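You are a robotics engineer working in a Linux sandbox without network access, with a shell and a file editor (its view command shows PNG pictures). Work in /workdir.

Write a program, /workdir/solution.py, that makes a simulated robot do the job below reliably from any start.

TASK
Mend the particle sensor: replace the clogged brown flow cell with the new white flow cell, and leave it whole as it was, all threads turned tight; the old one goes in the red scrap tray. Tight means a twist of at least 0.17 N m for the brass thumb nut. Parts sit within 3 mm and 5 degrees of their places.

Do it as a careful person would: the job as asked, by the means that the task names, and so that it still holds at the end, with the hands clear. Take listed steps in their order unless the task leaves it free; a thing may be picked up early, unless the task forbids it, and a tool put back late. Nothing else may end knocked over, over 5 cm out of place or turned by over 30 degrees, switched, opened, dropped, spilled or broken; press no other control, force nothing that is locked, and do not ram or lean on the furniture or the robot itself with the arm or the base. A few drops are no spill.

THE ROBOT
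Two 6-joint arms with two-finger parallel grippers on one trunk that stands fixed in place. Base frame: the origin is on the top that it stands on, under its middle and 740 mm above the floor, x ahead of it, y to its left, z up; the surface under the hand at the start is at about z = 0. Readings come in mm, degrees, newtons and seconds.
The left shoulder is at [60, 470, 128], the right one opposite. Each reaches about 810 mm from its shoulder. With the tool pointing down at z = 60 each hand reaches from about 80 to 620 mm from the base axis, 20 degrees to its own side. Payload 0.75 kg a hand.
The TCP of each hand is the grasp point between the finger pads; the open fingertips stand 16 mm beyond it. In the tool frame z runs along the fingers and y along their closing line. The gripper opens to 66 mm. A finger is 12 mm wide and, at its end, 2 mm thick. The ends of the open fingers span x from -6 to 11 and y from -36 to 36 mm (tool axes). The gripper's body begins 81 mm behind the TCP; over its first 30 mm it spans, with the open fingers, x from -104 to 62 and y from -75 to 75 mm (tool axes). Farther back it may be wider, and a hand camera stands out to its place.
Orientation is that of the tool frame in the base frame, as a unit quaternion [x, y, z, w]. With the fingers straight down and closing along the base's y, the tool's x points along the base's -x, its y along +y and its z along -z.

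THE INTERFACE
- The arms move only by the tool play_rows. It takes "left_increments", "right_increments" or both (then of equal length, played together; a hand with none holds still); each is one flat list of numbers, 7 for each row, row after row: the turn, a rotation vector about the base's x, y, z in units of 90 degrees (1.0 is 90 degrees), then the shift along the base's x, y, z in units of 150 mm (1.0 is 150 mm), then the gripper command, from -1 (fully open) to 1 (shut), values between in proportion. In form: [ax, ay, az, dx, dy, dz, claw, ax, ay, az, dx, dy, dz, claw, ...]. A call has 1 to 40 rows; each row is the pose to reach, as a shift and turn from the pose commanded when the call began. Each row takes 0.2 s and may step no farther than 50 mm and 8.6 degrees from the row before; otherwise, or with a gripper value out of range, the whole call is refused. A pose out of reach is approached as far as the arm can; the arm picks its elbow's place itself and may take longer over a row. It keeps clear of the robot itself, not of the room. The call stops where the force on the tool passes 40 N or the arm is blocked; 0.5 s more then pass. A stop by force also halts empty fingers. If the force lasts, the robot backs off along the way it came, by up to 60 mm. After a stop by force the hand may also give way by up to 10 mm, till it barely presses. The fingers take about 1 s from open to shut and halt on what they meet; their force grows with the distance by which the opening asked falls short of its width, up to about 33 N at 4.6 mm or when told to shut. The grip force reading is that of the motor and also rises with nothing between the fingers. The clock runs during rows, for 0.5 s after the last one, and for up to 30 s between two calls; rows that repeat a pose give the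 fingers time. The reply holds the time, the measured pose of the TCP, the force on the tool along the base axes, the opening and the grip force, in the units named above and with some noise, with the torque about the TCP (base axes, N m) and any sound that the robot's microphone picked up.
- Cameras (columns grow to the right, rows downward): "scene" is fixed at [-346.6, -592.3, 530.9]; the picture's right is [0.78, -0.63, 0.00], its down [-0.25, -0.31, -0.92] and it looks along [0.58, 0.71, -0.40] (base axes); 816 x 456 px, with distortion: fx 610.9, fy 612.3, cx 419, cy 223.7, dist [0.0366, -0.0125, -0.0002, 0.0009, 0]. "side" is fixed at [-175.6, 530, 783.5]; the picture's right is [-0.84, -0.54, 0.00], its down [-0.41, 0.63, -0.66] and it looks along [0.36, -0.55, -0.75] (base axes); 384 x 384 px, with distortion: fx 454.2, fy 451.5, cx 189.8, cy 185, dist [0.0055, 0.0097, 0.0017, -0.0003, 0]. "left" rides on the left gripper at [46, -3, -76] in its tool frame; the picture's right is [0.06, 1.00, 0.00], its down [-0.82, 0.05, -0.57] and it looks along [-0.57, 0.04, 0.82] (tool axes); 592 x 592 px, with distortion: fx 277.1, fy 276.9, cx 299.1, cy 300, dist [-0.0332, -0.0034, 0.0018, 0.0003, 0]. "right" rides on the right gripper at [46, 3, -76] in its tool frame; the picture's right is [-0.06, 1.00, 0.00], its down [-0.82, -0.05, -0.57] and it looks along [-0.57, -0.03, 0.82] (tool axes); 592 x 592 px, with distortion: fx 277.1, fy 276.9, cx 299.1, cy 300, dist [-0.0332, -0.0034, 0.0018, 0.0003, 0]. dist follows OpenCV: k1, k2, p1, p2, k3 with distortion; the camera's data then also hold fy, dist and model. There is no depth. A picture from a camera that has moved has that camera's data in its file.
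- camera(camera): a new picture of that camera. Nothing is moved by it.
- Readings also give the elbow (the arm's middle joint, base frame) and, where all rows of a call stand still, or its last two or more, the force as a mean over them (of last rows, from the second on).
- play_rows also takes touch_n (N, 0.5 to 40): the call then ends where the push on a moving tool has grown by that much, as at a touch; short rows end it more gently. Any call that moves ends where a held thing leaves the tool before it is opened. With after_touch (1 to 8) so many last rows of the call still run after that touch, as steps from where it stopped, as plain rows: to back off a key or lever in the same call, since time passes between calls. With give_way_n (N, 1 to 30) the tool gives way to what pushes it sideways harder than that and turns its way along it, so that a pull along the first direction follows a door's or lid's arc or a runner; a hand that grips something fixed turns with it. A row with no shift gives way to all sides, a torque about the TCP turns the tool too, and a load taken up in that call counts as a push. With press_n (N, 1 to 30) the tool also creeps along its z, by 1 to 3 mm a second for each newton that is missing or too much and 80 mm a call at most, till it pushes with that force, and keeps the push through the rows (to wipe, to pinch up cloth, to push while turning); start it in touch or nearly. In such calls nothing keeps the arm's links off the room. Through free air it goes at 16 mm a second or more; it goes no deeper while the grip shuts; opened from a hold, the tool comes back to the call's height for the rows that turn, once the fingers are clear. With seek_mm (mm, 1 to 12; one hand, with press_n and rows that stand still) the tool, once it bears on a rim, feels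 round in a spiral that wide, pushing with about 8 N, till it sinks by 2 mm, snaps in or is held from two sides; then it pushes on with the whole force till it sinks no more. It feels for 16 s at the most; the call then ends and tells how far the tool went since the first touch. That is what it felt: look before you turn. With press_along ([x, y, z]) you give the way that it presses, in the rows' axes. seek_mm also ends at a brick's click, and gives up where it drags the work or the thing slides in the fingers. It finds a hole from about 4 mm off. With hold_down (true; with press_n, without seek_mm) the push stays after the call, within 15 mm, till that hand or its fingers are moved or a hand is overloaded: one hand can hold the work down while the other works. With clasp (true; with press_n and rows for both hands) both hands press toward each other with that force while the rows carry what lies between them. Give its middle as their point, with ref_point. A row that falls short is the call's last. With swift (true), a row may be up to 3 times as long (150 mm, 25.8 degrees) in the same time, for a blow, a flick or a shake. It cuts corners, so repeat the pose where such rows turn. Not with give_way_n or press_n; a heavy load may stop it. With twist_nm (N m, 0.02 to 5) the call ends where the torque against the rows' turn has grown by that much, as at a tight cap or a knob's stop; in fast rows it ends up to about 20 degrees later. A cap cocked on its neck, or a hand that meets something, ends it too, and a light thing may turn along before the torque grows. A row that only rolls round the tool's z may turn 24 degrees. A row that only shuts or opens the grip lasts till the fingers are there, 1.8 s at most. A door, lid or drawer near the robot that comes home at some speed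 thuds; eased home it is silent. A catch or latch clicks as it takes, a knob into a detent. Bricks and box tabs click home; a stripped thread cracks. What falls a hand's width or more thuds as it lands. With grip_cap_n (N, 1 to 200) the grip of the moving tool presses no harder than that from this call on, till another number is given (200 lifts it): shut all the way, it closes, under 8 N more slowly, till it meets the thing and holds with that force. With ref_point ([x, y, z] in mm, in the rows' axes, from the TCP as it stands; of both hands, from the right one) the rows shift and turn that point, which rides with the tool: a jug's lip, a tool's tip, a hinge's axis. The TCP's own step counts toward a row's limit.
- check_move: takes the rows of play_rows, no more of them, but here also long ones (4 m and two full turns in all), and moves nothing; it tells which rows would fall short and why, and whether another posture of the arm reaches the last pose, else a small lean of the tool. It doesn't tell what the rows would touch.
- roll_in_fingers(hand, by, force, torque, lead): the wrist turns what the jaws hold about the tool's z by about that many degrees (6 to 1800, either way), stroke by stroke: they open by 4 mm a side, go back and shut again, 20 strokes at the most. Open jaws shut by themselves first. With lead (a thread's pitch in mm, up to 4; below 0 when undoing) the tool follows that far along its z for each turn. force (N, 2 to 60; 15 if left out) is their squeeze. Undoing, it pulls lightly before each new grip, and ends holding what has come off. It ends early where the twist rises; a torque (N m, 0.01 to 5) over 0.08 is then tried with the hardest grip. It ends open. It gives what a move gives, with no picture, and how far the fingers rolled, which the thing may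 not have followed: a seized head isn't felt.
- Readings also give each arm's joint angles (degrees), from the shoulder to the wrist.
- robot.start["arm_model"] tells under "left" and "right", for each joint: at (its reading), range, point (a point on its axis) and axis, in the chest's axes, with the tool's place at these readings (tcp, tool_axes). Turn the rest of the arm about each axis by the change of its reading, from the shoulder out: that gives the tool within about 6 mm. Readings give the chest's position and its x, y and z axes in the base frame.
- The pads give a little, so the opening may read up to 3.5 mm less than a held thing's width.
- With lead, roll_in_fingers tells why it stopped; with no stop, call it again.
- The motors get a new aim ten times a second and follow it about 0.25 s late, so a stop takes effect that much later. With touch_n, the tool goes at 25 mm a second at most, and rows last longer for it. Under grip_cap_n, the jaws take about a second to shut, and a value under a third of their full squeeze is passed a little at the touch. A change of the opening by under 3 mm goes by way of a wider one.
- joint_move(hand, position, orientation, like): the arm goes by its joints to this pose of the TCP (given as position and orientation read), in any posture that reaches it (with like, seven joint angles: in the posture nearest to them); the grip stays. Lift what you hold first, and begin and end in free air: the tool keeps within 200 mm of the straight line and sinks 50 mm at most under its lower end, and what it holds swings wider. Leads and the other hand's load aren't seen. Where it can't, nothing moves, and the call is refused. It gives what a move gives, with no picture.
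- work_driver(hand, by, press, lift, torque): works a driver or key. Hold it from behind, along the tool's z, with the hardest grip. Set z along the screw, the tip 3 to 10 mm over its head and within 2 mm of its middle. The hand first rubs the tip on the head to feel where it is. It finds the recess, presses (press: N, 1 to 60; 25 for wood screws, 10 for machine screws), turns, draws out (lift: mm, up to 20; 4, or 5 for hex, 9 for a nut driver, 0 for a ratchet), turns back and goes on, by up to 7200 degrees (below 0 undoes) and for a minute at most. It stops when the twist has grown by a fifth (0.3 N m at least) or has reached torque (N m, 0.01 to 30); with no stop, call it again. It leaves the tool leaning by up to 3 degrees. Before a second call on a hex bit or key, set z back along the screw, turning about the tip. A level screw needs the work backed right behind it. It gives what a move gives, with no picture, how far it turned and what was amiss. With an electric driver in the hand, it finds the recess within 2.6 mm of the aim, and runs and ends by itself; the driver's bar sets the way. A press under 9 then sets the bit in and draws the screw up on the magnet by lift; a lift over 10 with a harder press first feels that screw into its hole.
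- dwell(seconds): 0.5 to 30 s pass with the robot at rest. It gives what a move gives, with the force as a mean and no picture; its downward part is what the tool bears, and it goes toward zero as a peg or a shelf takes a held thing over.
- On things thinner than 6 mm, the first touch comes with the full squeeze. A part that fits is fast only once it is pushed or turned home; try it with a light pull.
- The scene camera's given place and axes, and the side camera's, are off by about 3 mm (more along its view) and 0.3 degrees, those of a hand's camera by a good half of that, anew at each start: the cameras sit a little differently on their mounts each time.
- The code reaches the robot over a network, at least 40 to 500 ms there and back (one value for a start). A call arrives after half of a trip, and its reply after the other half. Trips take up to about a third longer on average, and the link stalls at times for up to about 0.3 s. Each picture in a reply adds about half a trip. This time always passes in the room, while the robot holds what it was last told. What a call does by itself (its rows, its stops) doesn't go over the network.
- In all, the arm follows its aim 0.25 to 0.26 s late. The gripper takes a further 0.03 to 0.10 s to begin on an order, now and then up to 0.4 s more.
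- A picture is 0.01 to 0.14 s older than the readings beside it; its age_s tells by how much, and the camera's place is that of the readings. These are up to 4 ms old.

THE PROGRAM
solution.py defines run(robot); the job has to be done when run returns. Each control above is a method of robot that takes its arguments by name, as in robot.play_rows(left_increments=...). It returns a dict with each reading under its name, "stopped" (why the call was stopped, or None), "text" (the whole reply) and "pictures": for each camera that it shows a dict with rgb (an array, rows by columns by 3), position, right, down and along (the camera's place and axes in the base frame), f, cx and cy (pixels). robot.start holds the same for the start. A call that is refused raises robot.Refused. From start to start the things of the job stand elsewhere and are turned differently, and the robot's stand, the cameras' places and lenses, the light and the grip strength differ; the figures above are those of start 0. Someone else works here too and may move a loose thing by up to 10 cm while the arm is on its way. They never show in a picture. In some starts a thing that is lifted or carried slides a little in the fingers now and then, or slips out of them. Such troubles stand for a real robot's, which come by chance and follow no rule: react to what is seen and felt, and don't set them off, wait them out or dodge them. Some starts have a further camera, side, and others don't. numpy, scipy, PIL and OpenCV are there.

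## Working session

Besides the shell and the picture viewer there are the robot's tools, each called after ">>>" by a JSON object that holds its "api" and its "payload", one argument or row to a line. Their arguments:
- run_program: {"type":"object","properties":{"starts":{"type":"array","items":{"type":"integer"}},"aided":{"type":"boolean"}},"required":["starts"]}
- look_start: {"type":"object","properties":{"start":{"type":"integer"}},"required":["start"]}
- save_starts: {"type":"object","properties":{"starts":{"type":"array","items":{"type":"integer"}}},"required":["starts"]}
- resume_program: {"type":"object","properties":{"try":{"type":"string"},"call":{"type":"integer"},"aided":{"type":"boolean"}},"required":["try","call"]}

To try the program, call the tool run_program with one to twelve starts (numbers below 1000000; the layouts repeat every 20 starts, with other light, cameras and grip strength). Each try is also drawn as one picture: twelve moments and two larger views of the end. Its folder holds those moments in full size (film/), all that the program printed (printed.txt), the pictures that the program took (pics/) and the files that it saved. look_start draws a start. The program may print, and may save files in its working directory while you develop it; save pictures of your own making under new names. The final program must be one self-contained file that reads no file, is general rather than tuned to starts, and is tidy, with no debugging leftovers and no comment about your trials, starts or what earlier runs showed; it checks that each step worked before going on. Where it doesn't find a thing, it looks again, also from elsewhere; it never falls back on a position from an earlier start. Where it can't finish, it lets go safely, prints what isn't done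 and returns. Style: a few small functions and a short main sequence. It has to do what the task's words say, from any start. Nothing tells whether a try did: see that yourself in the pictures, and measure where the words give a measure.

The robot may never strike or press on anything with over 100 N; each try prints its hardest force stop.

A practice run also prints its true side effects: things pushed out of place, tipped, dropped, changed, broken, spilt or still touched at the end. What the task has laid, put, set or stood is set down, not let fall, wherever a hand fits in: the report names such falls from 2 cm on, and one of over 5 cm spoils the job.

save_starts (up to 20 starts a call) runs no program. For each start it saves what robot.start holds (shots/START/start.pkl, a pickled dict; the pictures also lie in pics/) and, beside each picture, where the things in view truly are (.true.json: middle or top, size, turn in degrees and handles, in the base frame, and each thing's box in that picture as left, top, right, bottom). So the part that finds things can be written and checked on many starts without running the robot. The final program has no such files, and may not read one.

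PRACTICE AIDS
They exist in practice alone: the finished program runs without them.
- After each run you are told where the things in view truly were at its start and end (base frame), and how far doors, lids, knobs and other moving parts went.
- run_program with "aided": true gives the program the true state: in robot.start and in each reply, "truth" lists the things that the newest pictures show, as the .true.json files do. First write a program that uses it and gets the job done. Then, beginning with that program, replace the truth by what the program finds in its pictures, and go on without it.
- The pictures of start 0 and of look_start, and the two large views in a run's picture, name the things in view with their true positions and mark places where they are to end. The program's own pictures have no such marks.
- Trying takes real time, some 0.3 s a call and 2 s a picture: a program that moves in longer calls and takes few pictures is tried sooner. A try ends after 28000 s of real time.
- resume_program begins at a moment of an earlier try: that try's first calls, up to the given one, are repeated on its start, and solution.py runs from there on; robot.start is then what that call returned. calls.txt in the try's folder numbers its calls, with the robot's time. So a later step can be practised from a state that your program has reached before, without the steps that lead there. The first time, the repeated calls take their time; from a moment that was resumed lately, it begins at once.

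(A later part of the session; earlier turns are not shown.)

```bash
cd /workdir && cat things.py trace.txt build.py
```

```text
from arm import *

# Ranges of log(red / green) and log(blue / green), measured against the bench's own tint.
COLOURS = {"blue": ((-3, -0.14), (0.2, 3)), "red": ((0.6, 4), (-1.2, 0.3)), "white": ((0.045, 0.18), (-0.25, -0.06)),
           "brass": ((0.14, 0.55), (-4, -0.45)), "brown": ((0.2, 0.6), (-1.3, -0.22))}


def tints(rgb):
    """Per pixel: log(red / green), log(blue / green) and log brightness."""
    logs = np.log(cv2.GaussianBlur(rgb.astype(np.float32), (0, 0), 0.8) + 8)
    return np.dstack([logs[..., 0] - logs[..., 1], logs[..., 2] - logs[..., 1], logs.max(2)])


def bench_tint(view):
    """The commonest pale tint in the half of a picture that looks down."""
    pixels = tints(view.rgb[:260:4, ::4]).reshape(-1, 3)
    return np.median(pixels[(np.abs(pixels[:, :2]).max(1) < 0.25) & (pixels[:, 2] > 4.3)], 0)


class Thing:
    """Something on the bench. Its frame lies in the middle of its foot; face is the pose and the half sizes
    of the side by which it is recognised, and yaws are the ways it is looked for."""

    def __init__(self, name, shape, colour=None, face=None, pose=None, yaws=(0,)):
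        self.name, self.shape, self.colour, self.face, self.pose, self.yaws = name, shape, colour, face, pose, yaws
        self.outline = np.vstack([lattice(*np.linspace(s.lo, s.hi, 3).T) for s in shape])

    def distance(self, X):
        """From each point to the thing."""
        Y = apply(inv(self.pose), X)
        return np.min([np.linalg.norm(Y - np.clip(Y, s.lo, s.hi), axis=-1) for s in self.shape], 0)

    def probes(self):
        """Points on its face, and points round about it."""
        T, half = self.face[0], np.array(self.face[1], float)
        inner, outer = half - np.minimum(0.5 * half, 10), half + 12
        steps = [np.linspace(-1, 1, 2 + int(np.sqrt(h) / 2)) for h in half]
        on, about = lattice(*steps, [0]), lattice(*(np.linspace(-1, 1, len(s) + 1) for s in steps), [0])
        about = about[np.abs(about).max(1) > 0.99]
        return apply(T, on * np.r_[inner, 0]), apply(T, about * np.r_[outer, 0])


def colour_votes(view, colour, others):
    """Per pixel: 1 where the colour shows, 0 where another does, and -1 where the fingers, the robot or
    other known things are in the way."""
    a, b, light = np.moveaxis(tints(view.rgb) - view.bench, 2, 0)
    (a0, a1), (b0, b1) = COLOURS[colour]
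    match = (a > a0) & (a < a1) & (b > b0) & (b < b1) & (light > -1.3)
    free = view.free * (match | (light > -1))
    for other in others:
        X = apply(other.pose, other.outline)
        X = X[(X - view.T[:3, 3]) @ view.T[:3, 2] > 5]
        if len(X) > 2:
            cv2.fillConvexPoly(free, cv2.convexHull(np.rint(view.project(X)).astype(np.int32)), 0)
    return np.pad(np.where(free > 0, match, -1).astype(np.int8), 1, constant_values=-1)


def likeness(thing, views, maps, spots):
    """For each spot (x, y, yaw): how far the thing's colour covers its face there and not the surroundings."""
    inner, outer = thing.probes()
    points, n = np.vstack([inner, outer]), len(inner)
    flat = (points[:, :2] @ [1, 1j]) * np.exp(1j * np.radians(spots[:, 2:])) + spots[:, :2] @ [[1], [1j]]
    X = np.stack([flat.real, flat.imag, np.broadcast_to(points[:, 2], flat.shape)], -1).reshape(-1, 3)
    hits = votes = 0
    for view, colours in zip(views, maps):
        u, v = np.clip(np.rint(view.project(X)).astype(int) + 1, 0, np.array(colours.shape[::-1]) - 1).T
        seen = colours[v, u].reshape(flat.shape)
        hits, votes = hits + (seen > 0), votes + (seen >= 0)
    return hits[:, :n].sum(1) / (votes[:, :n].sum(1) + n / 4) - hits[:, n:].sum(1) / (votes[:, n:].sum(1) + 1)


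def scan(thing, views, others, area):
    """Likely poses of a thing in an area (x0, x1, y0, y1), going by its colour; the best comes first."""
    half = np.array(thing.face[1], float)
    step, turn = 2 * np.sqrt(half.min()), thing.yaws[1] - thing.yaws[0] if len(thing.yaws) > 1 else 0
    spots = lattice(np.arange(*area[:2], step), np.arange(*area[2:], step), thing.yaws)
    finer = lattice(*(np.unique(np.linspace(-s, s, 7)) for s in (step, step, turn)))
    maps = [colour_votes(view, thing.colour, others) for view in views]
    score = likeness(thing, views, maps, spots)
    for _ in range(4):
        near = spots[score.argmax()] + finer
        fine = likeness(thing, views, maps, near)
        if fine.max() < 0.35:
            return
        x, y, yaw = near[fine.argmax()]
        yield frame((x, y, 0), (0, 0, yaw))
        score[np.hypot(spots[:, 0] - x, spots[:, 1] - y) < half.max() + 12] = -1


def flat_face(z, half):
    return frame((0, 0, z)), half


def on_bench(T, z, eye=None, middle=0.0):
    """The pose stood upright with its foot at height z; given an eye, slid along the line of sight for that."""
    p = apply(T, (0, 0, middle))
    if eye is not None:
        p = eye + (p - eye) * (z + middle - eye[2]) / (p[2] - eye[2])
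    return frame((*p[:2], z), (0, 0, heading(T)))


class Part(Thing):
    """A thing that gets handled: gripped across its x, so far above its foot. It meets its guides
    when it is entry above its seat."""

    def __init__(self, name, shape, colour, grip_height, entry, seat, symmetry=360):
        half = shape[0].hi
        super().__init__(name, shape, colour, flat_face(half[2], half[:2]), seat,
                         np.arange(0, 180, 15) if half[1] > 2 * half[0] else [0])
        self.grip_height, self.entry, self.seat, self.symmetry = grip_height, entry, seat, symmetry
        self.width, self.round = 2 * half[0], isinstance(shape[0], Rod)
        self.opening = min(OPEN, self.width + 18)
        self.held, self.strokes = None, 7

    def holds(self):
        """Tool poses in the part's frame to grip it by, each with a cost."""
        ways = [(yaw, 0) for yaw in range(0, 360, 45)] if self.round else lattice((90, -90), (0, 20, -20))
        return [(abs(lean) / 12, downward((0, 0, self.grip_height), yaw, lean)) for yaw, lean in ways]

    def alike(self, T):
        return [T @ frame(turn=(0, 0, yaw)) for yaw in range(0, 360, self.symmetry)]

    def on_sensor(self, T=None):
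        return np.hypot(*((self.pose if T is None else T) - self.seat)[:2, 3]) < 12


PLINTH = [Box((-54.1, 54.1), (-119.2, 119.2), (0, 8)), Box((-31.65, 31.65), (-95.6, 95.6), (8, 30))]
CLOSED = PLINTH + [Box((-27.8, 27.8), (-90, 90), (30, 88))] + [
    rod for y in (-74, 74) for rod in (Rod(0, y, 11.6, (88, 102.7), 0.1), Rod(0, y, 3.5, (102.7, 102.7), 0.5))]
OPENED = PLINTH + [solid for s in (-1, 1) for solid in (
    Box((-13.64, 13.64), sorted((s * 19.4, s * 41.55)), (54.1, 54.2)),
    Rod(0, s * 30, 2.45, (54.2, 80), 0.3), Rod(0, s * 74, 2.8, (34, 96), 0.2))]
HOOD = [Box((-27.9, 27.9), (-90, 90), (0, 58))] + [Rod(0, y, 4, (58, 58)) for y in (-74, 74)]
BAR = [Box((-13.85, 13.85), (-40.85, 40.85), (0, 10.3))] + [
    Rod(0, y, radius, (10.3, 10.3)) for y, radius in ((-30, 3.07), (0, 4.3), (30, 3.07))]
CELL = [Box((-9.75, 9.75), (-11.77, 11.77), (0, 50.1)), Rod(0, 0, 3, (50.1, 62), 0.5)]
NUT = [Rod(0, 0, 11.8, (0, 14.8)), Rod(0, 0, 3.5, (14.8, 14.8))]
TRAY = [Box((-50, 50), (-65, 65), (0, 28))]
LEAFLET = [Box((0.51 * z, 193), (-210, 210), (z, z + 26.5)) for z in np.arange(0, 265, 26.5)]
LEAFLET_FACE = frame((67.4, 0, 132.3), (0, -63, 0)), (148.5, 210)
MAST = [Box((-55, 55), (-55, 55), (0, 120)), Box((-90, 15), (-25, 25), (120, 300))]
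ARM_FOOT = [Box((-200, 110), (-110, 110), (0, 25)), Box((-180, 75), (-75, 75), (25, 200))]
# ---- development tracing ----
import sys, time, pickle, traceback, functools
np.set_printoptions(precision=1, suppress=True, linewidth=250)
class _D: depth=0; n=0; clock=0; bench=None; truth={}; S=None
class _Robot:
    def __init__(s,r): s.r=r; s.start=r.start; s.Refused=r.Refused
    def __getattr__(s,k):
        f=getattr(s.r,k)
        def g(**a):
            r=f(**a); _D.n+=1; _D.clock=r.get('clock',_D.clock); _D.last=r
            if r.get('heard') or r.get('stopped'): _log('!!',r.get('heard',''),(r.get('stopped') or '')[:110])
            for l in r.get('text','').split('\n'):
                if 'out of reach' in l or 'short' in l: _log('!!',l[:200])
            return r
        return g
def _log(*a): print(f'{_D.n:4d} {_D.clock:5.0f} '+' '*_D.depth+' '.join(_f(x) for x in a),file=_D.out)
def _f(x):
    if isinstance(x,np.ndarray): return (str(gap_between(x,np.eye(4))) if x.shape==(4,4) and x[2,2]>0 else f'tool{x[:3,3]}y{heading(x):.0f}' if x.shape==(4,4) else str(x) if x.size<22 else '..').replace('  ',' ').replace('  ',' ').replace('[ ','[')
    if isinstance(x,Arm): return x.hand[0].upper()
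    if isinstance(x,Thing): return x.name.split()[0]
    if isinstance(x,(float,np.floating)): return f'{x:.2f}'
    if isinstance(x,tuple): return '('+' '.join(_f(y) for y in x)+')'
    if isinstance(x,(Bench,View,list)): return ''
    return getattr(x,'__name__',str(x))
def _true(part):
    out=[]
    for t in _D.last.get('truth',[]):
        if part.name in t['name'] and 'centre' in t and _D.S is not None: out.append(f"T{(np.array(t['centre'][:2])-_D.S).tolist()}z{t['foot_top_z'][0]}y{t['yaw']+90}t{t['tilt']}".replace('.0',''))
    return ' '.join(out)
def _wrap(owner,name,before=None,after=None):
    f=owner[name] if isinstance(owner,dict) else getattr(owner,name)
    @functools.wraps(f)
    def g(*a,**k):
        if before: _log(name,*before(*a,**k)); _D.depth+=1
        try: r=f(*a,**k)
        except Trouble as e:
            if not hasattr(e,'told'): e.told=1; _log('TROUBLE in',name,str(e))
            raise
        finally:
            if before: _D.depth-=1
        if after: _log(name+':',*after(r,*a,**k))
        return r
    owner.__setitem__(name,g) if isinstance(owner,dict) else setattr(owner,name,g)
_G=globals(); _F=lambda a:(np.array(a.reply[a.hand+'_ft_force']),)
_args=lambda *a,**k:a
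for _n in ('set_down','scrap','insert','fasten','unscrew','screw_on','free_hands','let_go'): _wrap(_G,_n,_args)
def _checkpoint(bench,part,*a):
    for v in ():pass
    pickle.dump((_D.n,_D.S,_state(bench)),open(f'state{_D.n}.pkl','wb')); return (part,*a,'cpu',time.process_time())
def _state(b):
    return ([{k:v for k,v in a.__dict__.items() if k not in('robot','reply','chain','part')} for a in b.arms],[t.pose for t in b.things])
_wrap(_G,'move',_checkpoint)
_wrap(_G,'plan',after=lambda r,*a,**k:(r and (r[0],r[1],f'lean{np.degrees(np.arccos(-r[1][2,2])):.0f}',r[2]),))
_wrap(_G,'lower',after=lambda r,a,*x,**k:(r,a.tool()@a.part.held,*_F(a),_true(a.part)))
_wrap(_G,'comes_off',after=lambda r,a:(r,a.tool(),*_F(a)))
_wrap(_G,'tighten',after=lambda r,a,i:(r,i,a.wound(),twist(a)))
_wrap(_G,'regrip',after=lambda r,a,n,t,w:(float(t),a.tool(),a.gap))
_wrap(Arm,'seek',after=lambda r,a:(a.tool()@a.part.held,*_F(a),_true(a.part)))
_wrap(Arm,'draw',after=lambda r,a,mm:(a.tool(),*_F(a)))
_wrap(Arm,'go',after=lambda r,a,T,**k:(a,T,'off',gap_between(a.tool(),T),k.get('within') or ''))
_wrap(Arm,'sighted',after=lambda r,a,v,T,c:(a,T))
_wrap(Bench,'spot_sensor',after=lambda r,b,a,v:(r,a.errors[15:]))
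_wrap(Bench,'calibrate',after=lambda r,b,a:(a.errors,))
_wrap(Bench,'recognise',after=lambda r,b,v,p,*a,**k:(p,*r))
_wrap(Bench,'detect',after=lambda r,b,t,*a:(r,t,t.pose,_true(t)))
_wrap(Bench,'check',after=lambda r,b,a,p,**k:(r,p,p.pose,_D.share,_true(p)))
_wrap(Bench,'regard',after=lambda r,b,a:(gap_between(a.part.held@a.hold,np.eye(4)),a.part.pose,np.array(_D.shares[-4:])*100,a.gap,_true(a.part)))
_wrap(Bench,'sight',after=lambda r,b,a,v,**k:(_D.share,))
_wrap(Bench,'survey',after=lambda r,b:(b.leaflet.pose,b.tray.pose,b.new.pose))
_wrap(Bench,'find',_args)
_fit=fit_pose; _D.shares=[]
def fit_pose(*a,**k):
    r=_fit(*a,**k); _D.share=r[1]; _D.shares.append(r[1]); return r
_look=Arm.look
def _lk(a):
    v=_look(a); _D.views.append((_D.n,a.hand,v.q,v.T.copy(),a.eye(),a.gap)); return v
Arm.look=_lk; _D.views=[]
_run=run
def run(robot):
    _D.out=open('log.txt','w',1); _D.last=robot.start
    for t in robot.start.get('truth',[]):
        if 'hood' in t['name']: _D.S=np.array(t['centre'][:2])
    try: _run(_Robot(robot))
    except BaseException: traceback.print_exc(file=_D.out); raise
    finally: _log('END cpu',time.process_time()); pickle.dump(_D.views,open('looks.pkl','wb'))
"""python3 build.py [dev] : joins the modules into solution.py"""
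import re,sys
body=[]
for m in ('vis','kin','arm','things','job'):
    body.append(re.sub(r'^(from|import) .*\n','',open(f'/workdir/{m}.py').read(),flags=re.M).strip('\n'))
head=open('/workdir/head.txt').read()
s=head+'\n\n'+'\n\n\n'.join(body)+'\n'
if len(sys.argv)>1: s+='\n'+open('/workdir/trace.txt').read()
open('/workdir/solution.py','w').write(s)
compile(s,'solution.py','exec'); print(len(s.split('\n')),'lines')
```

```bash
cd /workdir && cat job.py
```

```text
from things import *
import copy
import itertools

CARRY = 114.0
TIGHT = 0.17
WRIST = 165.0
NUT_TRAVEL = 6.1
VANTAGES = [((150, 260), -70, 15), ((150, 260), -20, 15), ((170, 350), -60, -10),
            ((130, 170), -90, 0), ((240, 220), -110, 0), ((70, 230), -120, 0), ((200, 330), 10, 0)]
STANCES = [((0, 120, 200), -90), ((40, 70, 160), -135), ((0, 60, 150), -90), ((-40, 70, 160), -45),
           ((-45, 40, 150), 0), ((-60, 170, 150), -70)]


def up(T, mm):
    return moved(T, (0, 0, mm))


def hand_points(opening):
    """Points on the fingers, the gripper's body and the camera, in the tool's frame."""
    z = np.linspace(16, -70, 8)
    flare = np.interp(-z, (-16, 36), (3, 21))
    fingers = [np.c_[side * (5 + flare), way * (opening / 2 + flare), z] for side in (-1, 1) for way in (-1, 1)]
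    return np.vstack(fingers + [lattice(np.linspace(-104, 62, 12), np.linspace(-75, 75, 11), [-81]),
                                lattice([46, 70], [-22, 0, 22], [-62])])


class Bench:
    """What is known of the things on the bench, in the sensor's frame, and the ways of looking at them."""

    def __init__(self, robot):
        self.arms = [Arm(robot, hand) for hand in ("left", "right")]
        self.sensor = Thing("sensor", CLOSED, "blue", flat_face(88, (28, 90)), np.eye(4), np.arange(-75, 91, 15))
        self.tray = Thing("scrap tray", TRAY, "red", flat_face(20, (50, 65)), None, np.arange(0, 180, 30))
        self.leaflet = Thing("leaflet", LEAFLET, "white", LEAFLET_FACE, None, np.arange(-45, 46, 15))
        self.nuts = [Part("thumb nut", NUT, "brass", 19.5, 8, frame((0, y, 88)), 45) for y in (-74, 74)]
        self.hood = Part("hood", HOOD, "blue", 47, 12, frame((0, 0, 30)))
        self.bar = Part("keeper bar", BAR, "red", 19.5, 12, frame((0, 0, 68)))
        self.old = Part("brown flow cell", CELL, "brown", 50, 16, frame((0, 0, 18)), 180)
        self.new = Part("white flow cell", CELL, "white", 50, 16, frame((0, 0, 18)), 180)
        self.new.pose = None
        self.parts = [*self.nuts, self.hood, self.bar, self.old, self.new]
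        self.things = [self.sensor, self.tray, self.leaflet, *self.parts]

    def others(self, thing):
        return [t for t in self.things if t is not thing and t.pose is not None]

    def in_the_way(self, thing):
        return [(t.shape, t.pose) for t in self.others(thing) if t is self.sensor or t in self.parts]

    def area(self, T=None, reach=130):
        """The bench within the arms' reach, or the part of it round a pose."""
        if T is not None:
            return T[0, 3] - reach, T[0, 3] + reach, T[1, 3] - reach, T[1, 3] + reach
        x, y = self.arms[0].base()[:2, 3]
        return x - 70, x + 520, y - 480, y + 480

    def look(self, arm):
        view = arm.look()
        if arm.bench is None:
            arm.bench = bench_tint(view)
        view.bench = arm.bench
        for part in self.parts:
            if arm.part is part:
                part.pose = arm.tool() @ part.held
        return view

    def travel(self, arm, goal, within=None):
        """Up, across above everything, and down to a pose; the other arm makes room first."""
        for other in self.arms:
            if other is not arm and other.busy:
                self.withdraw(other)
        arm.busy = True
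        height = CARRY + (arm.part.grip_height if arm.part else 26)
        here = arm.tool()
        if np.hypot(*(goal - here)[:2, 3]) > 12 or np.abs(gap_between(goal, here)[3:]).max() > 12:
            if here[2, 3] < height - 4:
                arm.go(up(here, height - here[2, 3]))
            if goal[2, 3] < height - 4:
                arm.go(up(goal, height - goal[2, 3]))
        arm.go(goal, within=within)

    def vantage(self, arm, k):
        (x, y), yaw, lean = VANTAGES[k]
        return arm.base() @ downward((x, arm.side * y, 250), arm.side * yaw, lean)

    def withdraw(self, arm):
        arm.go(up(arm.tool(), max(0, CARRY + 26 - arm.tool()[2, 3])))
        arm.go(self.vantage(arm, 2), step=45)
        arm.busy = False

    def look_from(self, arm, T):
        self.travel(arm, T)
        return self.look(arm)

    def spot_sensor(self, arm, view):
        """Look for the closed sensor in a picture taken by an arm that knows nothing yet."""
        for T in scan(self.sensor, [view], [], (0, 520, -350, 350)):
            guesses = [nudged(T, np.r_[0, 0, dz, 0, 0, turn]) for dz, turn in lattice(range(-30, 31, 15), range(-12, 13, 4))]
            T, share, cov = max((fit_pose(view, CLOSED, G, (30, 30, 30, 8, 8, 8), reaches=(5, 3, 2, 2, 2))
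                                 for G in search_pose(view, CLOSED, guesses, 44)), key=lambda fit: fit[1])
            if share > 0.7 and abs(T[2, 3]) < 60 and T[2, 2] > 0.97:
                arm.usual[[15, 16, 20]] = arm.errors[[15, 16, 20]] = *T[:2, 3], heading(T)
                arm.sighted(view, T, cov)
                return True
        return False

    def sight(self, arm, view, pixels=0):
        """Let the arm learn where it truly is from a picture of the sensor."""
        shape, others = self.sensor.shape, [] if self.sensor.shape is CLOSED else self.in_the_way(self.sensor)
        T = search_pose(view, shape, [np.eye(4)], pixels)[0] if pixels else np.eye(4)
        T, share, cov = fit_pose(view, shape, T, (20, 20, 20, 5, 5, 5) if pixels else (3, 3, 3, 1, 1, 1), others,
                                 (5, 3, 2, 2))
        if share > 0.7:
            arm.sighted(view, T, cov)
            arm.place_view(view)
        return share > 0.7

    def calibrate(self, arm):
        views = []
        for (x, y, z), yaw in STANCES:
            poses = (downward((x, arm.side * (y + more), z), arm.side * yaw) for more in range(0, 300, 20))
            T = next((T for T in poses if arm.effort(T) < 1.5), None)
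            if T is not None:
                views.append(self.look_from(arm, T))
                self.sight(arm, views[-1], pixels=24)
        if len(arm.sightings) < 4:
            raise Trouble(f"the {arm.hand} camera doesn't make out the sensor")
        return views

    def survey(self):
        """Find the sensor, let both arms learn their errors at it, and find the loose things."""
        views = {}
        for arm in self.arms:
            arm.settle()
            views[arm] = [self.look_from(arm, self.vantage(arm, k)) for k in range(3)]
            arm.busy = False
        for arm in self.arms:
            more = (self.look_from(arm, self.vantage(arm, k)) for k in range(3, len(VANTAGES)))
            if not any(self.spot_sensor(arm, view) for view in itertools.chain(views[arm], more)):
                raise Trouble("the sensor isn't to be seen")
            views[arm] += self.calibrate(arm)
            self.things.append(Thing("arm", ARM_FOOT, pose=arm.base() @ frame((60, arm.side * 470, 0))))
        self.things.append(Thing("mast", MAST, pose=arm.base()))
        self.sensor.shape = OPENED
        wide = [arm.place_view(view) for arm in self.arms for view in views[arm][:3]]
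        self.leaflet.pose = next(scan(self.leaflet, wide, self.others(self.leaflet), self.area()), None)
        self.find(self.tray, wide)
        self.find(self.new, [arm.place_view(view) for arm in self.arms for view in views[arm]])

    def recognise(self, view, part, T, yaws=(0,), pixels=14):
        """Fit the edges of a part that stands on the bench near T: its pose and the share of edges found."""
        fits, others = [(T, 0.0)], self.in_the_way(part)
        for G in search_pose(view, part.shape, [T @ frame(turn=(0, 0, yaw)) for yaw in yaws], pixels, others):
            G = on_bench(G, T[2, 3], view.T[:3, 3], part.face[0][2, 3] * 0.8)
            fits.append(fit_pose(view, part.shape, G, (10, 10, 2.5, 0.4, 0.4, 10), others, (4, 3, 2, 2))[:2])
        T, share = max(fits, key=lambda fit: fit[1])
        return on_bench(T, T[2, 3]), share

    def detect(self, thing, views, area):
        """Find a thing in these pictures, by colour and then by shape."""
        for T in scan(thing, views, self.others(thing), area):
            if thing in self.parts:
                seeing = [v for v in views if v.sees(v.project(apply(T, thing.outline))).mean() > 0.8]
                seeing.sort(key=lambda view: np.linalg.norm((view.T - T)[:3, 3]))
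                yaws = [0] if thing.round else np.arange(-8, 9, 4) if len(thing.yaws) > 1 else np.arange(0, 180, 10)
                T, share = max((self.recognise(v, thing, T, yaws) for v in seeing[:3]), key=lambda fit: fit[1],
                               default=(T, 0))
                if share < 0.6:
                    continue
                if thing.pose is not None and abs((heading(T) - heading(thing.pose) + 180) % 360 - 180) > 90:
                    T = T @ frame(turn=(0, 0, 180))
            thing.pose = T
            return True
        return False

    def find(self, thing, views=()):
        """Find a thing in the pictures at hand, or else look for it from one place after another."""
        if views and self.detect(thing, views, self.area()):
            return
        places = [(arm, self.vantage(arm, k)) for k in range(len(VANTAGES)) for arm in self.arms if not arm.part]
        if thing.pose is not None:
            places.sort(key=lambda place: np.hypot(*(place[1] - thing.pose)[:2, 3]))
        for arm, T in places:
            if arm.effort(T) < np.inf and self.detect(thing, [self.look_from(arm, T)], self.area()):
                return
        raise Trouble(f"the {thing.name} isn't to be seen")

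    def check(self, arm, part, pixels=14):
        """Look whether a part is still about where it was, and take its pose afresh."""
        view = self.look(arm)
        if part.on_sensor():
            self.sight(arm, view)
            T, share, _ = fit_pose(view, part.shape, part.pose, (2, 2, 2, 1.5, 1.5, 2), self.in_the_way(part), (4, 3, 2, 2))
        else:
            yaws = (0,) if part.round else (-4, 0, 4) + (86, 90, 94) * (part.symmetry == 180)
            T, share = self.recognise(view, part, part.pose, yaws, pixels)
        if share > 0.55:
            part.pose = T
        return share > 0.55 or self.detect(part, [view], self.area(part.pose))

    def regard(self, arm):
        """See how the part lies in the fingers now; it can slide between the pads and turn about their axis."""
        part, view = arm.part, self.look(arm)
        own = copy.copy(view)
        own.T = arm.eye()
        slides = [frame((0, 0, dz), (0, pitch, 0)) @ part.held for dz, pitch in lattice((-4, 0, 4, 8), range(-16, 17, 4))]
        fits = []
        for k, G in enumerate([part.held] + search_pose(own, part.shape, slides, 16, keep=3)):
            d = gap_between(G @ arm.hold, np.eye(4))
            prior = frame(d[:3] * [1, 0, 1], (0, d[4], 0)) @ inv(arm.hold)
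            T, share, _ = fit_pose(own, part.shape, G, (3, 1.5, 3, 0.4, 1 if part.round else 3, 0.4), (), (4, 3, 2, 2), prior)
            fits.append((share + 0.04 * (k == 0), T))
        share, held = max(fits, key=lambda fit: fit[0])
        if share > 0.45:
            part.held = held
        part.pose = arm.tool() @ part.held
        return view


def effort(bench, arm, part, T, hold):
    """What it costs to have the hand on a part that lies at T: for stretching, and for lack of room."""
    tool = T @ hold
    cost = arm.effort(tool)
    if cost < np.inf:
        cost = max(cost, arm.effort(up(tool, CARRY - T[2, 3])))
    if cost < np.inf:
        points = apply(tool, hand_points(part.opening))
        fixed = [t for t in bench.things if t is bench.sensor or t in bench.parts and t.pose is not None and t.on_sensor()]
        room = min(t.distance(points).min() for t in bench.others(part) if not (part.on_sensor(T) and t in fixed))
        cost += max(0, 25 - room) / 6 if room > 4 else np.inf
    return cost


def plan(bench, part, goals, ways=None):
    """The cheapest arm, hold and goal for moving a part, or None. goals: (cost, pose), cheapest first."""
    ways = ways or [(cost + effort(bench, arm, part, part.pose, hold), arm, hold)
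                    for arm in bench.arms for cost, hold in part.holds()]
    least, best = np.inf, None
    for first, arm, hold in sorted(ways, key=lambda way: way[0]):
        for second, goal in goals:
            if first + second >= least:
                break
            cost = first + second + effort(bench, arm, part, goal, hold)
            if cost < least:
                least, best = cost, (arm, hold, goal)
    return best


def free_spots(bench, part):
    """Places to set a part down: roomy, near its seat and well within an arm's reach."""
    base = bench.arms[0].base()
    half = part.shape[0].hi
    rim = lattice(np.linspace(-half[0], half[0], 3), np.linspace(-half[1], half[1], 7), [min(half[2], 25)])
    spots = lattice(np.arange(0, 420, 15), np.arange(-420, 421, 15), (0, 45, 90, -45) if len(part.yaws) > 1 else [0])
    poses = np.array([base @ frame((x, y, 0), (0, 0, yaw)) for x, y, yaw in spots])
    X = rim @ poses[:, :3, :3].transpose(0, 2, 1) + poses[:, None, :3, 3]
    reach = np.hypot(spots[:, 0] - 60, np.abs(spots[:, 1]) - 470)
    cost = np.hypot(*(poses - part.seat)[:, :2, 3].T) / 100 + np.abs(spots[:, 2]) / 150 + np.maximum(0, reach - 480) / 40
    cost[(apply(inv(base), X)[..., 0].min(1) < -40) | (reach < 190)] = np.inf
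    for other in bench.others(part):
        room = other.distance(X).min(1)
        wanted = 90 if other is bench.new else 50
        cost += np.where(room > 18, np.maximum(0, wanted - room) / 20, np.inf)
    if bench.leaflet.pose is not None:
        cost[apply(inv(bench.leaflet.pose), X)[..., 0].max(1) > -18] = np.inf
    goals = []
    while len(goals) < 16 and cost.min() < np.inf:
        k = cost.argmin()
        goals.append((cost[k], on_bench(poses[k], 0)))
        cost[np.abs(spots - spots[k]).max(1) < 35] = np.inf
    return [(c, T @ frame(turn=(0, 0, yaw))) for c, T in goals for yaw in (range(0, 360, 90) if len(part.yaws) == 1 else [0])]


def in_tray(bench, part):
    return [(0, up(bench.tray.pose, 4) @ frame(turn=(0, 0, yaw))) for yaw in range(0, 360, 30)]


def at_seat(bench, part):
    return [(0, T) for T in part.alike(part.seat)]


def lower(arm, way, step=3.0):
    """Go straight down in short steps till something bears the tool. False if nothing does within that way."""
    start = arm.tool()
    for depth in np.arange(step, way + step, step):
        z = arm.tool()[2, 3]
        done = arm.follow(arm.path(up(start, -depth), 35)[-1:], free=False)
        if not done or (z - arm.tool()[2, 3] < 0.3 * step and arm.tool()[2, 3] - start[2, 3] + depth > 3.5):
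            return True
    return False


def holding(arm, part):
    return arm.opening == 0 and abs(arm.gap - part.width + 0.3) < 2.2


def over_stud(arm, nut, turned, wrist):
    """The tool's pose for gripping a nut that stands so many degrees from tight, with the wrist wound thus."""
    T = up(nut.seat, np.clip(turned / 360, 0, NUT_TRAVEL)) @ downward((0, 0, nut.grip_height))
    return T @ frame(turn=(0, 0, wrist - arm.readings_for(T)[5] * arm.chain.spin))


def regrip(arm, nut, turned, wrist):
    arm.grip(nut.width + 13)
    arm.roll(wrist - arm.wound())
    goal = over_stud(arm, nut, turned, wrist)
    if arm.off(goal) > 1.1:
        arm.go(goal, within=1)
    arm.grip(0)
    if not holding(arm, nut):
        raise Trouble("the thumb nut isn't on its stud")


def comes_off(arm):
    """Pull lightly at what the fingers hold; let go of the pull if it stays."""
    start = arm.tool()
    for pull in (4, 8):
        arm.follow(arm.path(up(start, pull), 35)[-1:], free=False)
        if arm.tool()[2, 3] - start[2, 3] > 3.5:
            return True
    arm.follow(arm.path(start, 35)[-1:], free=False)
    arm.relax()
    return False


def unscrew(arm, nut):
    for stroke in range(14):
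        regrip(arm, nut, stroke * 2 * WRIST, WRIST)
        arm.roll(-2 * WRIST)
        if stroke >= nut.strokes - 1 and comes_off(arm):
            return
    raise Trouble("the thumb nut doesn't come off")


def twist(arm):
    return arm.reply[arm.hand + "_wrist_torque"][2]


def tighten(arm, idle):
    """Turn on in small steps, reading the twist. The greatest twist that two readings in a row bore out."""
    twists = [0.0, 0.0]
    while len(twists) < 20 and arm.wound() < WRIST and min(twists[-2:]) < 1.5 * TIGHT:
        arm.roll(2 if twists[-1] > TIGHT else 5)
        twists.append(twist(arm) - idle)
    return max(map(min, twists, twists[1:]))


def screw_on(arm, nut):
    """Run a nut that sits on its stud down and tighten it."""
    left, idle = NUT_TRAVEL * 360, [0.0]
    for stroke in range(14):
        start = arm.wound()
        if arm.roll(WRIST - start, step=23.5 if left > 400 else 9, twist_nm=0.2):
            idle.append(twist(arm))
        elif tighten(arm, np.median(idle)) > 1.3 * TIGHT:
            if left - (arm.wound() - start) > 360:
                raise Trouble("the thumb nut binds before it is down")
            return
        left -= arm.wound() - start
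        if stroke == 0 and comes_off(arm):
            raise Trouble("the thumb nut's thread doesn't take")
        arm.part, nut.pose, nut.strokes = None, up(nut.seat, max(0, left / 360)), min(stroke + 1, 7)
        regrip(arm, nut, left, -WRIST)
    raise Trouble("the thumb nut doesn't get tight")


def pick(bench, part, goals):
    """Take a part up, in a way that suits one of the goals; gives the arm and that goal."""
    for _ in range(6):
        way = plan(bench, part, goals(bench, part))
        if way is None:
            return None
        arm, hold, goal = way
        screwed, expected = part.round and part.on_sensor(), part.pose
        arm.settle()
        arm.grip(part.opening)
        bench.travel(arm, up(part.pose @ hold, 50))
        if not bench.check(arm, part, pixels=30):
            bench.find(part)
        elif np.abs(gap_between(part.pose, expected)).max() < 12:
            arm.go(up(part.pose @ hold, 24), within=1.5)
            if bench.check(arm, part) and np.abs(gap_between(part.pose, expected)).max() < 15:
                break
    else:
        raise Trouble(f"the {part.name} isn't where the hand looks for it")
    if screwed:
        arm.go(part.seat @ hold, step=12)
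        unscrew(arm, part)
    else:
        arm.go(on_bench(part.pose, part.pose[2, 3]) @ hold, step=12, within=1)
        arm.grip(0)
    if not holding(arm, part):
        raise Trouble(f"the fingers didn't get the {part.name}")
    arm.part, arm.hold, part.held = part, hold, inv(hold)
    arm.draw(part.entry + 8 if part.on_sensor() else 12)
    bench.regard(arm)
    return arm, goal


def let_go(bench, arm, part, pose):
    arm.relax()
    arm.part, part.pose = None, pose
    arm.grip(part.opening)
    arm.go(up(arm.tool(), 45), step=20)
    if not bench.check(arm, part):
        raise Trouble(f"the {part.name} doesn't stand where it was put")


def set_down(bench, arm, part, goal):
    bench.travel(arm, up(goal, 40) @ inv(part.held))
    bench.regard(arm)
    arm.go(up(goal, 11) @ inv(part.held), step=15, within=2)
    if not lower(arm, 27):
        raise Trouble(f"nothing bears the {part.name}")
    T = arm.tool() @ part.held
    let_go(bench, arm, part, on_bench(T, T[2, 3]))


def scrap(bench, arm, part, goal):
    """Stand a part in the tray, wherever that is by the time the hand gets there."""
    for _ in range(4):
        before = bench.tray.pose
        bench.travel(arm, up(goal, CARRY - 4) @ inv(part.held))
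        if not bench.detect(bench.tray, [bench.look(arm)], bench.area(before, 160)):
            bench.find(bench.tray)
        way = plan(bench, part, in_tray(bench, part), [(0, arm, arm.hold)])
        if way is None:
            break
        if np.hypot(*(bench.tray.pose - before)[:2, 3]) < 15:
            return set_down(bench, arm, part, moved(goal, (bench.tray.pose - before)[:3, 3]))
        goal = way[2]
    raise Trouble("the hand doesn't get over the scrap tray")


def engage(bench, arm, part, goal, depth):
    """Lead a part onto its guides and down to depth above its seat."""
    def height():
        return (arm.tool() @ part.held - goal)[2, 3] - depth

    bench.travel(arm, up(goal, part.entry + 14) @ inv(part.held))
    for _ in range(4):
        for gap, within in ((6, 1.5), (2.5, 0.4)):
            bench.sight(arm, bench.regard(arm))
            arm.go(up(goal, part.entry + gap) @ inv(part.held), step=12, within=within)
        lower(arm, part.entry - depth + 10)
        if height() > 1.5:
            arm.seek()
        if height() < 1.5:
            return
        arm.draw(part.entry + 10 - depth - height())
    raise Trouble(f"the {part.name} doesn't go home")


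def insert(bench, arm, part, goal):
    engage(bench, arm, part, goal, 0)
    let_go(bench, arm, part, goal)
    if np.abs(gap_between(part.pose, goal)).max() > 2.5:
        raise Trouble(f"the {part.name} doesn't sit right")


def fasten(bench, arm, nut, goal):
    goal = over_stud(arm, nut, 0, -WRIST + 8) @ inv(arm.hold)
    engage(bench, arm, nut, goal, NUT_TRAVEL)
    screw_on(arm, nut)
    arm.grip(nut.opening)
    let_go(bench, arm, nut, nut.seat)
    if nut.pose[2, 3] > nut.seat[2, 3] + 2.5:
        raise Trouble("the thumb nut isn't down")


def free_hands(bench):
    """Set down what is still held and bring the hands up."""
    for arm in bench.arms:
        part = arm.part
        if part and holding(arm, part):
            arm.draw(max(0, CARRY + part.grip_height - arm.tool()[2, 3]))
            way = plan(bench, part, free_spots(bench, part), [(0, arm, arm.hold)])
            if way:
                set_down(bench, arm, part, way[2])
        elif arm.busy:
            if part:
                arm.part, part.pose = None, on_bench(arm.tool() @ part.held, 0)
            arm.settle()
            arm.grip(min(OPEN, arm.gap + 14))
            bench.withdraw(arm)
            if part:
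                bench.find(part)


def move(bench, part, goals, put):
    """Bring a part to one of its goals, by way of the bench if no hold serves both ends; start over on trouble."""
    for _ in range(6):
        try:
            taken = pick(bench, part, goals)
            if taken:
                return put(bench, taken[0], part, taken[1])
            taken = pick(bench, part, free_spots)
            if taken is None:
                raise Trouble(f"no hand gets at the {part.name}")
            set_down(bench, taken[0], part, taken[1])
        except Trouble as trouble:
            print(f"{trouble}; trying again")
            free_hands(bench)
    raise Trouble(f"the {part.name} couldn't be moved")


def run(robot):
    bench = Bench(robot)
    steps = [("take off", part, free_spots, set_down) for part in (*bench.nuts, bench.hood, bench.bar)]
    steps += [("scrap", bench.old, in_tray, scrap)]
    steps += [("put in", part, at_seat, insert) for part in (bench.new, bench.bar, bench.hood)]
    steps += [("tighten", nut, at_seat, fasten) for nut in bench.nuts]
    try:
        bench.survey()
        while steps:
            move(bench, *steps[0][1:])
            steps.pop(0)
        print("The sensor is mended.")
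    except (Trouble, robot.Refused) as trouble:
        print(f"Stopped: {trouble}. Not done:", ", ".join(f"{verb} the {part.name}" for verb, part, *_ in steps))
    for arm in bench.arms:
        if arm.busy and not arm.part:
            bench.withdraw(arm)
```

View /workdir/start0/pics/000_scene.png

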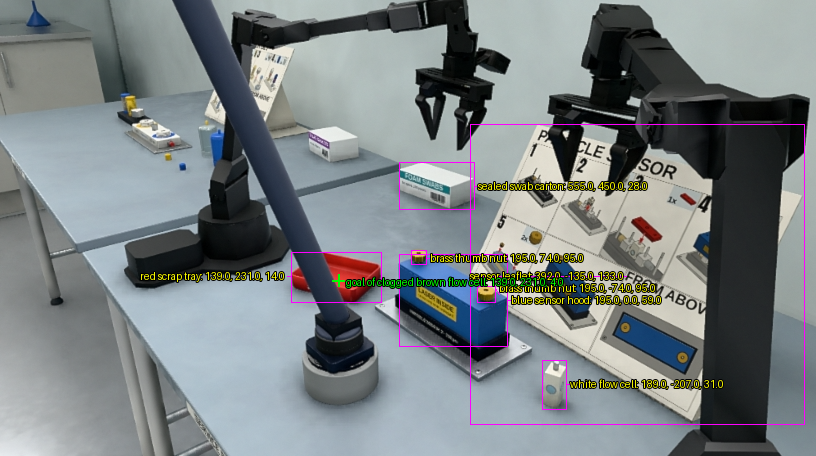

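```bash
cd /workdir && cat t9.py sv.py dev.py mont.py; ls runs runs/018* ; cat shots/0/pics/000_scene.true.json 2>/dev/null | head -c 3000
```

```text
from sv import *
from job import *
import time
class Rb: Refused=Exception
for i in OK:
    V,P,arms,S=survey(i)
    r=Rb(); r.start=pickle.load(open(f'shots/{i}/start.pkl','rb')); b=Bench(r); out=[]; t0=time.time()
    for a in b.arms:
        W=[v for v in V if v.hand==a.hand]; t=bench_tint(W[0])
        for v in W: v.bench=t; a.place_view(v)
        ok=[k for k,v in enumerate(W[:3]) if not a.sightings and b.spot_sensor(a,v)]
        out.append((ok,(a.errors[15:17]-S[:2]).round().tolist()))
        a.__dict__.update({k:v for k,v in arms[a.hand].__dict__.items()})
        b.things.append(Thing("arm", ARM_FOOT, pose=a.base() @ frame((60, a.side * 470, 0))))
    b.things.append(Thing("mast", MAST, pose=a.base())); b.sensor.shape=OPENED
    for v in V: arms[v.hand].place_view(v)
    t1=time.time(); sv=[v for v in V if v.tag=='survey']
    b.leaflet.pose=next(scan(b.leaflet,sv,b.others(b.leaflet),b.area()),None)
    if 'sensor leaflet' in P: out.append(gap_between(b.leaflet.pose,P['sensor leaflet']@frame((-96.5,0,0)))[[0,1,5]].round().tolist())
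    out.append(b.detect(b.tray,sv,b.area()) and gap_between(b.tray.pose,P['red scrap tray'])[[0,1,5]].round().tolist())
    out.append(b.detect(b.new,V,b.area()) and gap_between(b.new.pose,P['white flow cell'])[[0,1,2,5]].round().tolist())
    t2=time.time()
    print(i,str(out).replace('.0,',',').replace('.0]',']'))
    if b.new.pose is None: continue
    o=[]
    for p,g in [(p,free_spots) for p in (*b.nuts,b.hood,b.bar)]+[(b.old,in_tray)]+[(p,at_seat) for p in (b.new,b.bar,b.hood,*b.nuts)]:
        w=plan(b,p,g(b,p))
        if w is None: o.append(p.name[:4]+' NONE'); continue
        a,h,T=w; p.pose=T; o.append(f"{p.name[:4]} {a.hand[0]}{heading(h):.0f}/{np.degrees(np.arccos(-h[2,2])):.0f}"+(f"({T[0,3]+S[0]:.0f},{T[1,3]+S[1]:.0f},{heading(T):.0f})" if g is free_spots else ''))
    print('    ',S[:2],' '.join(o),np.diff([t0,t1,t2,time.time()]).round(1))
import pickle,glob
from dev import *
from arm import *
def survey(i,run='016'):
    V,truth,ds=pickle.load(open(f'runs/{run}_start{i}/survey.pkl','rb'))
    arms={}
    for d in ds:
        a=Arm.__new__(Arm); a.__dict__.update(d); arms[a.hand]=a
    for v in V:
        v.img=cv2.GaussianBlur(v.rgb.astype(np.float32)**2/255,(0,0),0.6); arms[v.hand].place_view(v)
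    S=np.r_[truth['blue sensor hood']['centre'][:2],0]
    P={k:frame(np.r_[t['centre'][:2],0]-S,(0,0,t['yaw']+90)) for k,t in truth.items()}
    return V,P,arms,S
OK=[1,3,4,6,7,8,9,10,13,16,19]
import numpy as np, json, cv2, pickle
from PIL import Image
from scipy.spatial.transform import Rotation as Rot
from scipy.optimize import least_squares
np.set_printoptions(precision=2,suppress=True,linewidth=200)
def loadpic(f):
    d=json.load(open(f.replace('.png','.json')))
    d={k:(np.array(v) if isinstance(v,list) else v) for k,v in d.items()}
    d['rgb']=np.array(Image.open(f).convert('RGB'))
    return d
def campose(p):
    R=np.array([p['right'],p['down'],p['along']]).T
    u,s,v=np.linalg.svd(R); return u@v,np.array(p['position'],float)
def proj(p,R,t,X):
    Y=(np.atleast_2d(X)-t)@R
    x=Y[:,0]/Y[:,2];y=Y[:,1]/Y[:,2];r2=x*x+y*y
    k1,k2,p1,p2,k3=p['dist']
    g=1+k1*r2+k2*r2**2+k3*r2**3
    return np.c_[p['f']*(x*g+2*p1*x*y+p2*(r2+2*x*x))+p['cx'],p['fy']*(y*g+p1*(r2+2*y*y)+2*p2*x*y)+p['cy']]
def rays(p,R,uv):
    K=np.array([[p['f'],0,p['cx']],[0,p['fy'],p['cy']],[0,0,1]])
    n=cv2.undistortPointsIter(np.array(uv,float).reshape(-1,1,2),K,np.array(p['dist'],float),None,None,(3,50,1e-9)).reshape(-1,2)
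    return np.c_[n,np.ones(len(n))]@R.T
def onz(p,R,t,uv,z):
    d=rays(p,R,uv); return t+d*((z-t[2])/d[:,2])[:,None]
def pnp(p,X,uv):
    R,t=campose(p)
    f=lambda x:(proj(p,Rot.from_rotvec(x[:3],degrees=True).as_matrix()@R,t+x[3:],X)-uv).ravel()
    s=least_squares(f,np.zeros(6))
    return Rot.from_rotvec(s.x[:3],degrees=True).as_matrix()@R,t+s.x[3:],s.x,s.fun
from vis import *
def overlay(view,items,out=None,crop=None,s=3):
    im=view.rgb.copy(); x0,y0,x1,y1=crop or (0,0,im.shape[1],im.shape[0])
    im=im.copy(); im[view.free==0]=im[view.free==0]//2+np.array([60,0,60],np.uint8)
    im=cv2.resize(im[y0:y1,x0:x1],None,fx=s,fy=s,interpolation=cv2.INTER_CUBIC)
    for k,(shape,T) in enumerate(items):
        E=visible_edges(view,shape,T,[o for j,o in enumerate(items) if j!=k])
        if not len(E): continue
        uv,n=edge_pixels(view,E,T); off,st=find_edges(view,uv,n,2)
        for p,o,t in zip(uv,off,st):
            c=(0,255,0) if t>0 and abs(o)<1 else (255,0,0)
            cv2.circle(im,tuple(np.rint(((p-[x0,y0]+.5)*s-.5)*8).astype(int).tolist()),8,c,-1,cv2.LINE_AA,3)
    if out: Image.fromarray(im).save(out)
    return im
def grid(ims,cols,out):
    h=max(i.shape[0] for i in ims);w=max(i.shape[1] for i in ims)
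    W=np.zeros((h*((len(ims)+cols-1)//cols),w*min(cols,len(ims)),3),np.uint8)
    for k,i in enumerate(ims): W[(k//cols)*h:(k//cols)*h+i.shape[0],(k%cols)*w:(k%cols)*w+i.shape[1]]=i
    Image.fromarray(W).save(out)
def bbox(s):
    if isinstance(s,Box): return s.lo,s.hi

    return np.r_[s.c-s.r,s.z[0]],np.r_[s.c+s.r,s.z[1]]
def bundle(views,Ts,make,d,free,reaches=(4,3,2,2),intr=False,spread=(30,30,30,8,8,8),others=None,verbose=True):
    """views with object poses Ts; make(dict)->shape"""
    d=dict(d);Ts=[T.copy() for T in Ts];T0=[T.copy() for T in Ts]
    firm=np.diag(1/np.array(spread,float)**2)
    for reach in reaches:
        S=make(d);obs=[]
        for iv,(v,T) in enumerate(zip(views,Ts)):
            Es=[];idx=[]
            for k,s in enumerate(S):
                E=visible_edges(v,[s],T,[([o for o in S if o is not s],T)]+(others[iv] if others else []),pixels=3) if len(s.edges(apply(inv(T),v.T[:3,3]),2)) else np.zeros((0,7))
                Es.append(E);idx+=[k]*len(E)
            E=np.vstack(Es);idx=np.array(idx)
            B=np.array([bbox(s) for s in S]);sz=B[idx,1]-B[idx,0]
            fr=(E[:,:3]-B[idx,0])/np.where(np.abs(sz)>1e-9,sz,1)
            uv,n=edge_pixels(v,E,T);off,st=find_edges(v,uv,n,reach)
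            obs.append((idx,fr,uv+off[:,None]*n,n,E[:,6]*np.minimum(st/25,1)))
        def res(i,T,B):
            idx,fr,g,n,w=obs[i]
            return ((g-views[i].project(apply(T,B[idx,0]+fr*(B[idx,1]-B[idx,0]))))*n).sum(1)
        for it in range(4):
            B=np.array([bbox(s) for s in make(d)]);Bs=[np.array([bbox(s) for s in make({**d,k:d[k]+.01})]) for k in free]
            m=len(free)+(5 if intr else 0);H=np.eye(m)*1e-2;b=np.zeros(m);keep=[];allr=[]
            for i,T in enumerate(Ts):
                r=res(i,T,B);w=obs[i][4]/(1+(r/(0.3*reach))**2)**2;allr.append(r)
                Jp=np.stack([(r-res(i,nudged(T,.01*e),B))/.01 for e in np.eye(6)],1)
                Jd=[(r-res(i,T,Bk))/.01 for Bk in Bs]
                if intr:
                    v=views[i]
                    for a,e in [('f',[.1,.1]),('c',[.1,0]),('c',[0,.1]),('dist',[1e-4,0,0,0,0]),('dist',[0,1e-4,0,0,0])]:
                        o=getattr(v,a);setattr(v,a,o+e);Jd.append((r-res(i,T,B))/.1);setattr(v,a,o)
                Jd=np.stack(Jd,1)
                Ai=np.linalg.inv(Jp.T@(Jp*w[:,None])+firm);C=Jp.T@(Jd*w[:,None]);bp=Jp.T@(w*r)+firm@gap_between(T0[i],T)
                H+=Jd.T@(Jd*w[:,None])-C.T@Ai@C;b+=Jd.T@(w*r)-C.T@Ai@bp;keep.append((Ai,C,bp))
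            x=np.linalg.solve(H,b)
            for k,dx in zip(free,x): d[k]+=dx
            if intr:
                for v in views: v.f=v.f+x[-5];v.c=v.c+x[-4:-2];v.dist=v.dist+np.r_[x[-2:]*1e-3,0,0,0]
            Ts=[nudged(T,Ai@(bp-C@x)) for T,(Ai,C,bp) in zip(Ts,keep)]
        r=np.concatenate(allr);ww=np.concatenate([o[4] for o in obs])
        if verbose: print('reach',reach,'med',np.median(np.abs(r[ww>.3])).round(3),{k:round(float(d[k]),2) for k in free},(views[0].f,views[0].c,views[0].dist*1e3) if intr else '')
    if verbose: print('sd',np.sqrt(np.diag(np.linalg.inv(H)))*.3)
    return d,Ts
import sys
from PIL import Image, ImageDraw
def mont(files,out,cols=3,scale=1.0,crop=None):
    ims=[Image.open(f).convert('RGB') for f in files]
    if crop: ims=[i.crop(crop) for i in ims]
    ims=[i.resize((int(i.width*scale),int(i.height*scale)),Image.LANCZOS) for i in ims]
    w=max(i.width for i in ims);h=max(i.height for i in ims)
    W=Image.new('RGB',(w*min(cols,len(ims)),h*((len(ims)+cols-1)//cols)))
    for k,i in enumerate(ims):
        ImageDraw.Draw(i).text((3,3),files[k].split('/')[-1],fill=(255,0,255))
        W.paste(i,((k%cols)*w,(k//cols)*h))
    W.save(out)
if __name__=='__main__':
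    import argparse
    a=argparse.ArgumentParser();a.add_argument('f',nargs='+');a.add_argument('-o',default='/workdir/v/m.png');a.add_argument('-c',type=int,default=3);a.add_argument('-s',type=float,default=1);a.add_argument('-x',default=None)
    a=a.parse_args();mont(a.f,a.o,a.c,a.s,tuple(map(int,a.x.split(','))) if a.x else None)
runs:
002_start0
003_start0
004_start0
005_start0
006_start0
007_start0
008_start0
009_start0
010_start0
011_start0
012_start0
012_start1
012_start2
012_start3
013_start0
014_start0
015_start0
016_start1
016_start10
016_start13
016_start16
016_start19
016_start3
016_start4
016_start5
016_start6
016_start7
016_start8
016_start9
017_start5
018_start5

runs/018_start5:
calls.txt
film
film.png
log.txt
pics
printed.txt
solution.py
survey.pkl
{"time_s": 0.0, "things": [{"name": "white flow cell", "centre": [189.0, -207.0, 31.0], "size": [24.0, 20.0, 62.0], "yaw": 20.0, "tilt": 0, "foot_top_z": [0.0, 62.0], "box": [542, 360, 566, 409]}, {"name": "blue sensor hood", "centre": [195.0, 0.0, 59.0], "size": [180.0, 56.0, 58.0], "yaw": -90.0, "tilt": 0, "foot_top_z": [30.0, 88.0], "box": [399, 254, 507, 346]}, {"name": "brass thumb nut", "centre": [195.0, 74.0, 95.0], "size": [25.0, 25.0, 15.0], "yaw": -90.0, "tilt": 0, "foot_top_z": [88.0, 103.0], "box": [411, 250, 426, 264]}, {"name": "brass thumb nut", "centre": [195.0, -74.0, 95.0], "size": [25.0, 25.0, 15.0], "yaw": -90.0, "tilt": 0, "foot_top_z": [88.0, 103.0], "box": [477, 286, 495, 302]}, {"name": "scrap", "top": [139.0, 231.0, 4.0], "size": [124.0, 94.0], "yaw": -64.0}, {"name": "sensor leaflet", "centre": [392.0, -135.0, 133.0], "size": [420.0, 193.0, 265.0], "yaw": -92.0, "tilt": 0, "foot_top_z": [0.0, 265.0], "box": [470, 124, 804, 424]}, {"name": "red scrap tray", "centre": [139.0, 231.0, 14.0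], "size": [130.0, 100.0, 28.0], "yaw": -64.0, "tilt": 0, "foot_top_z": [0.0, 28.0], "box": [291, 252, 381, 302]}, {"name": "sealed swab carton", "centre": [555.0, 450.0, 28.0], "size": [170.0, 80.0, 55.0], "yaw": -85.0, "tilt": 0, "foot_top_z": [0.0, 55.0], "box": [399, 162, 474, 209]}]}
```

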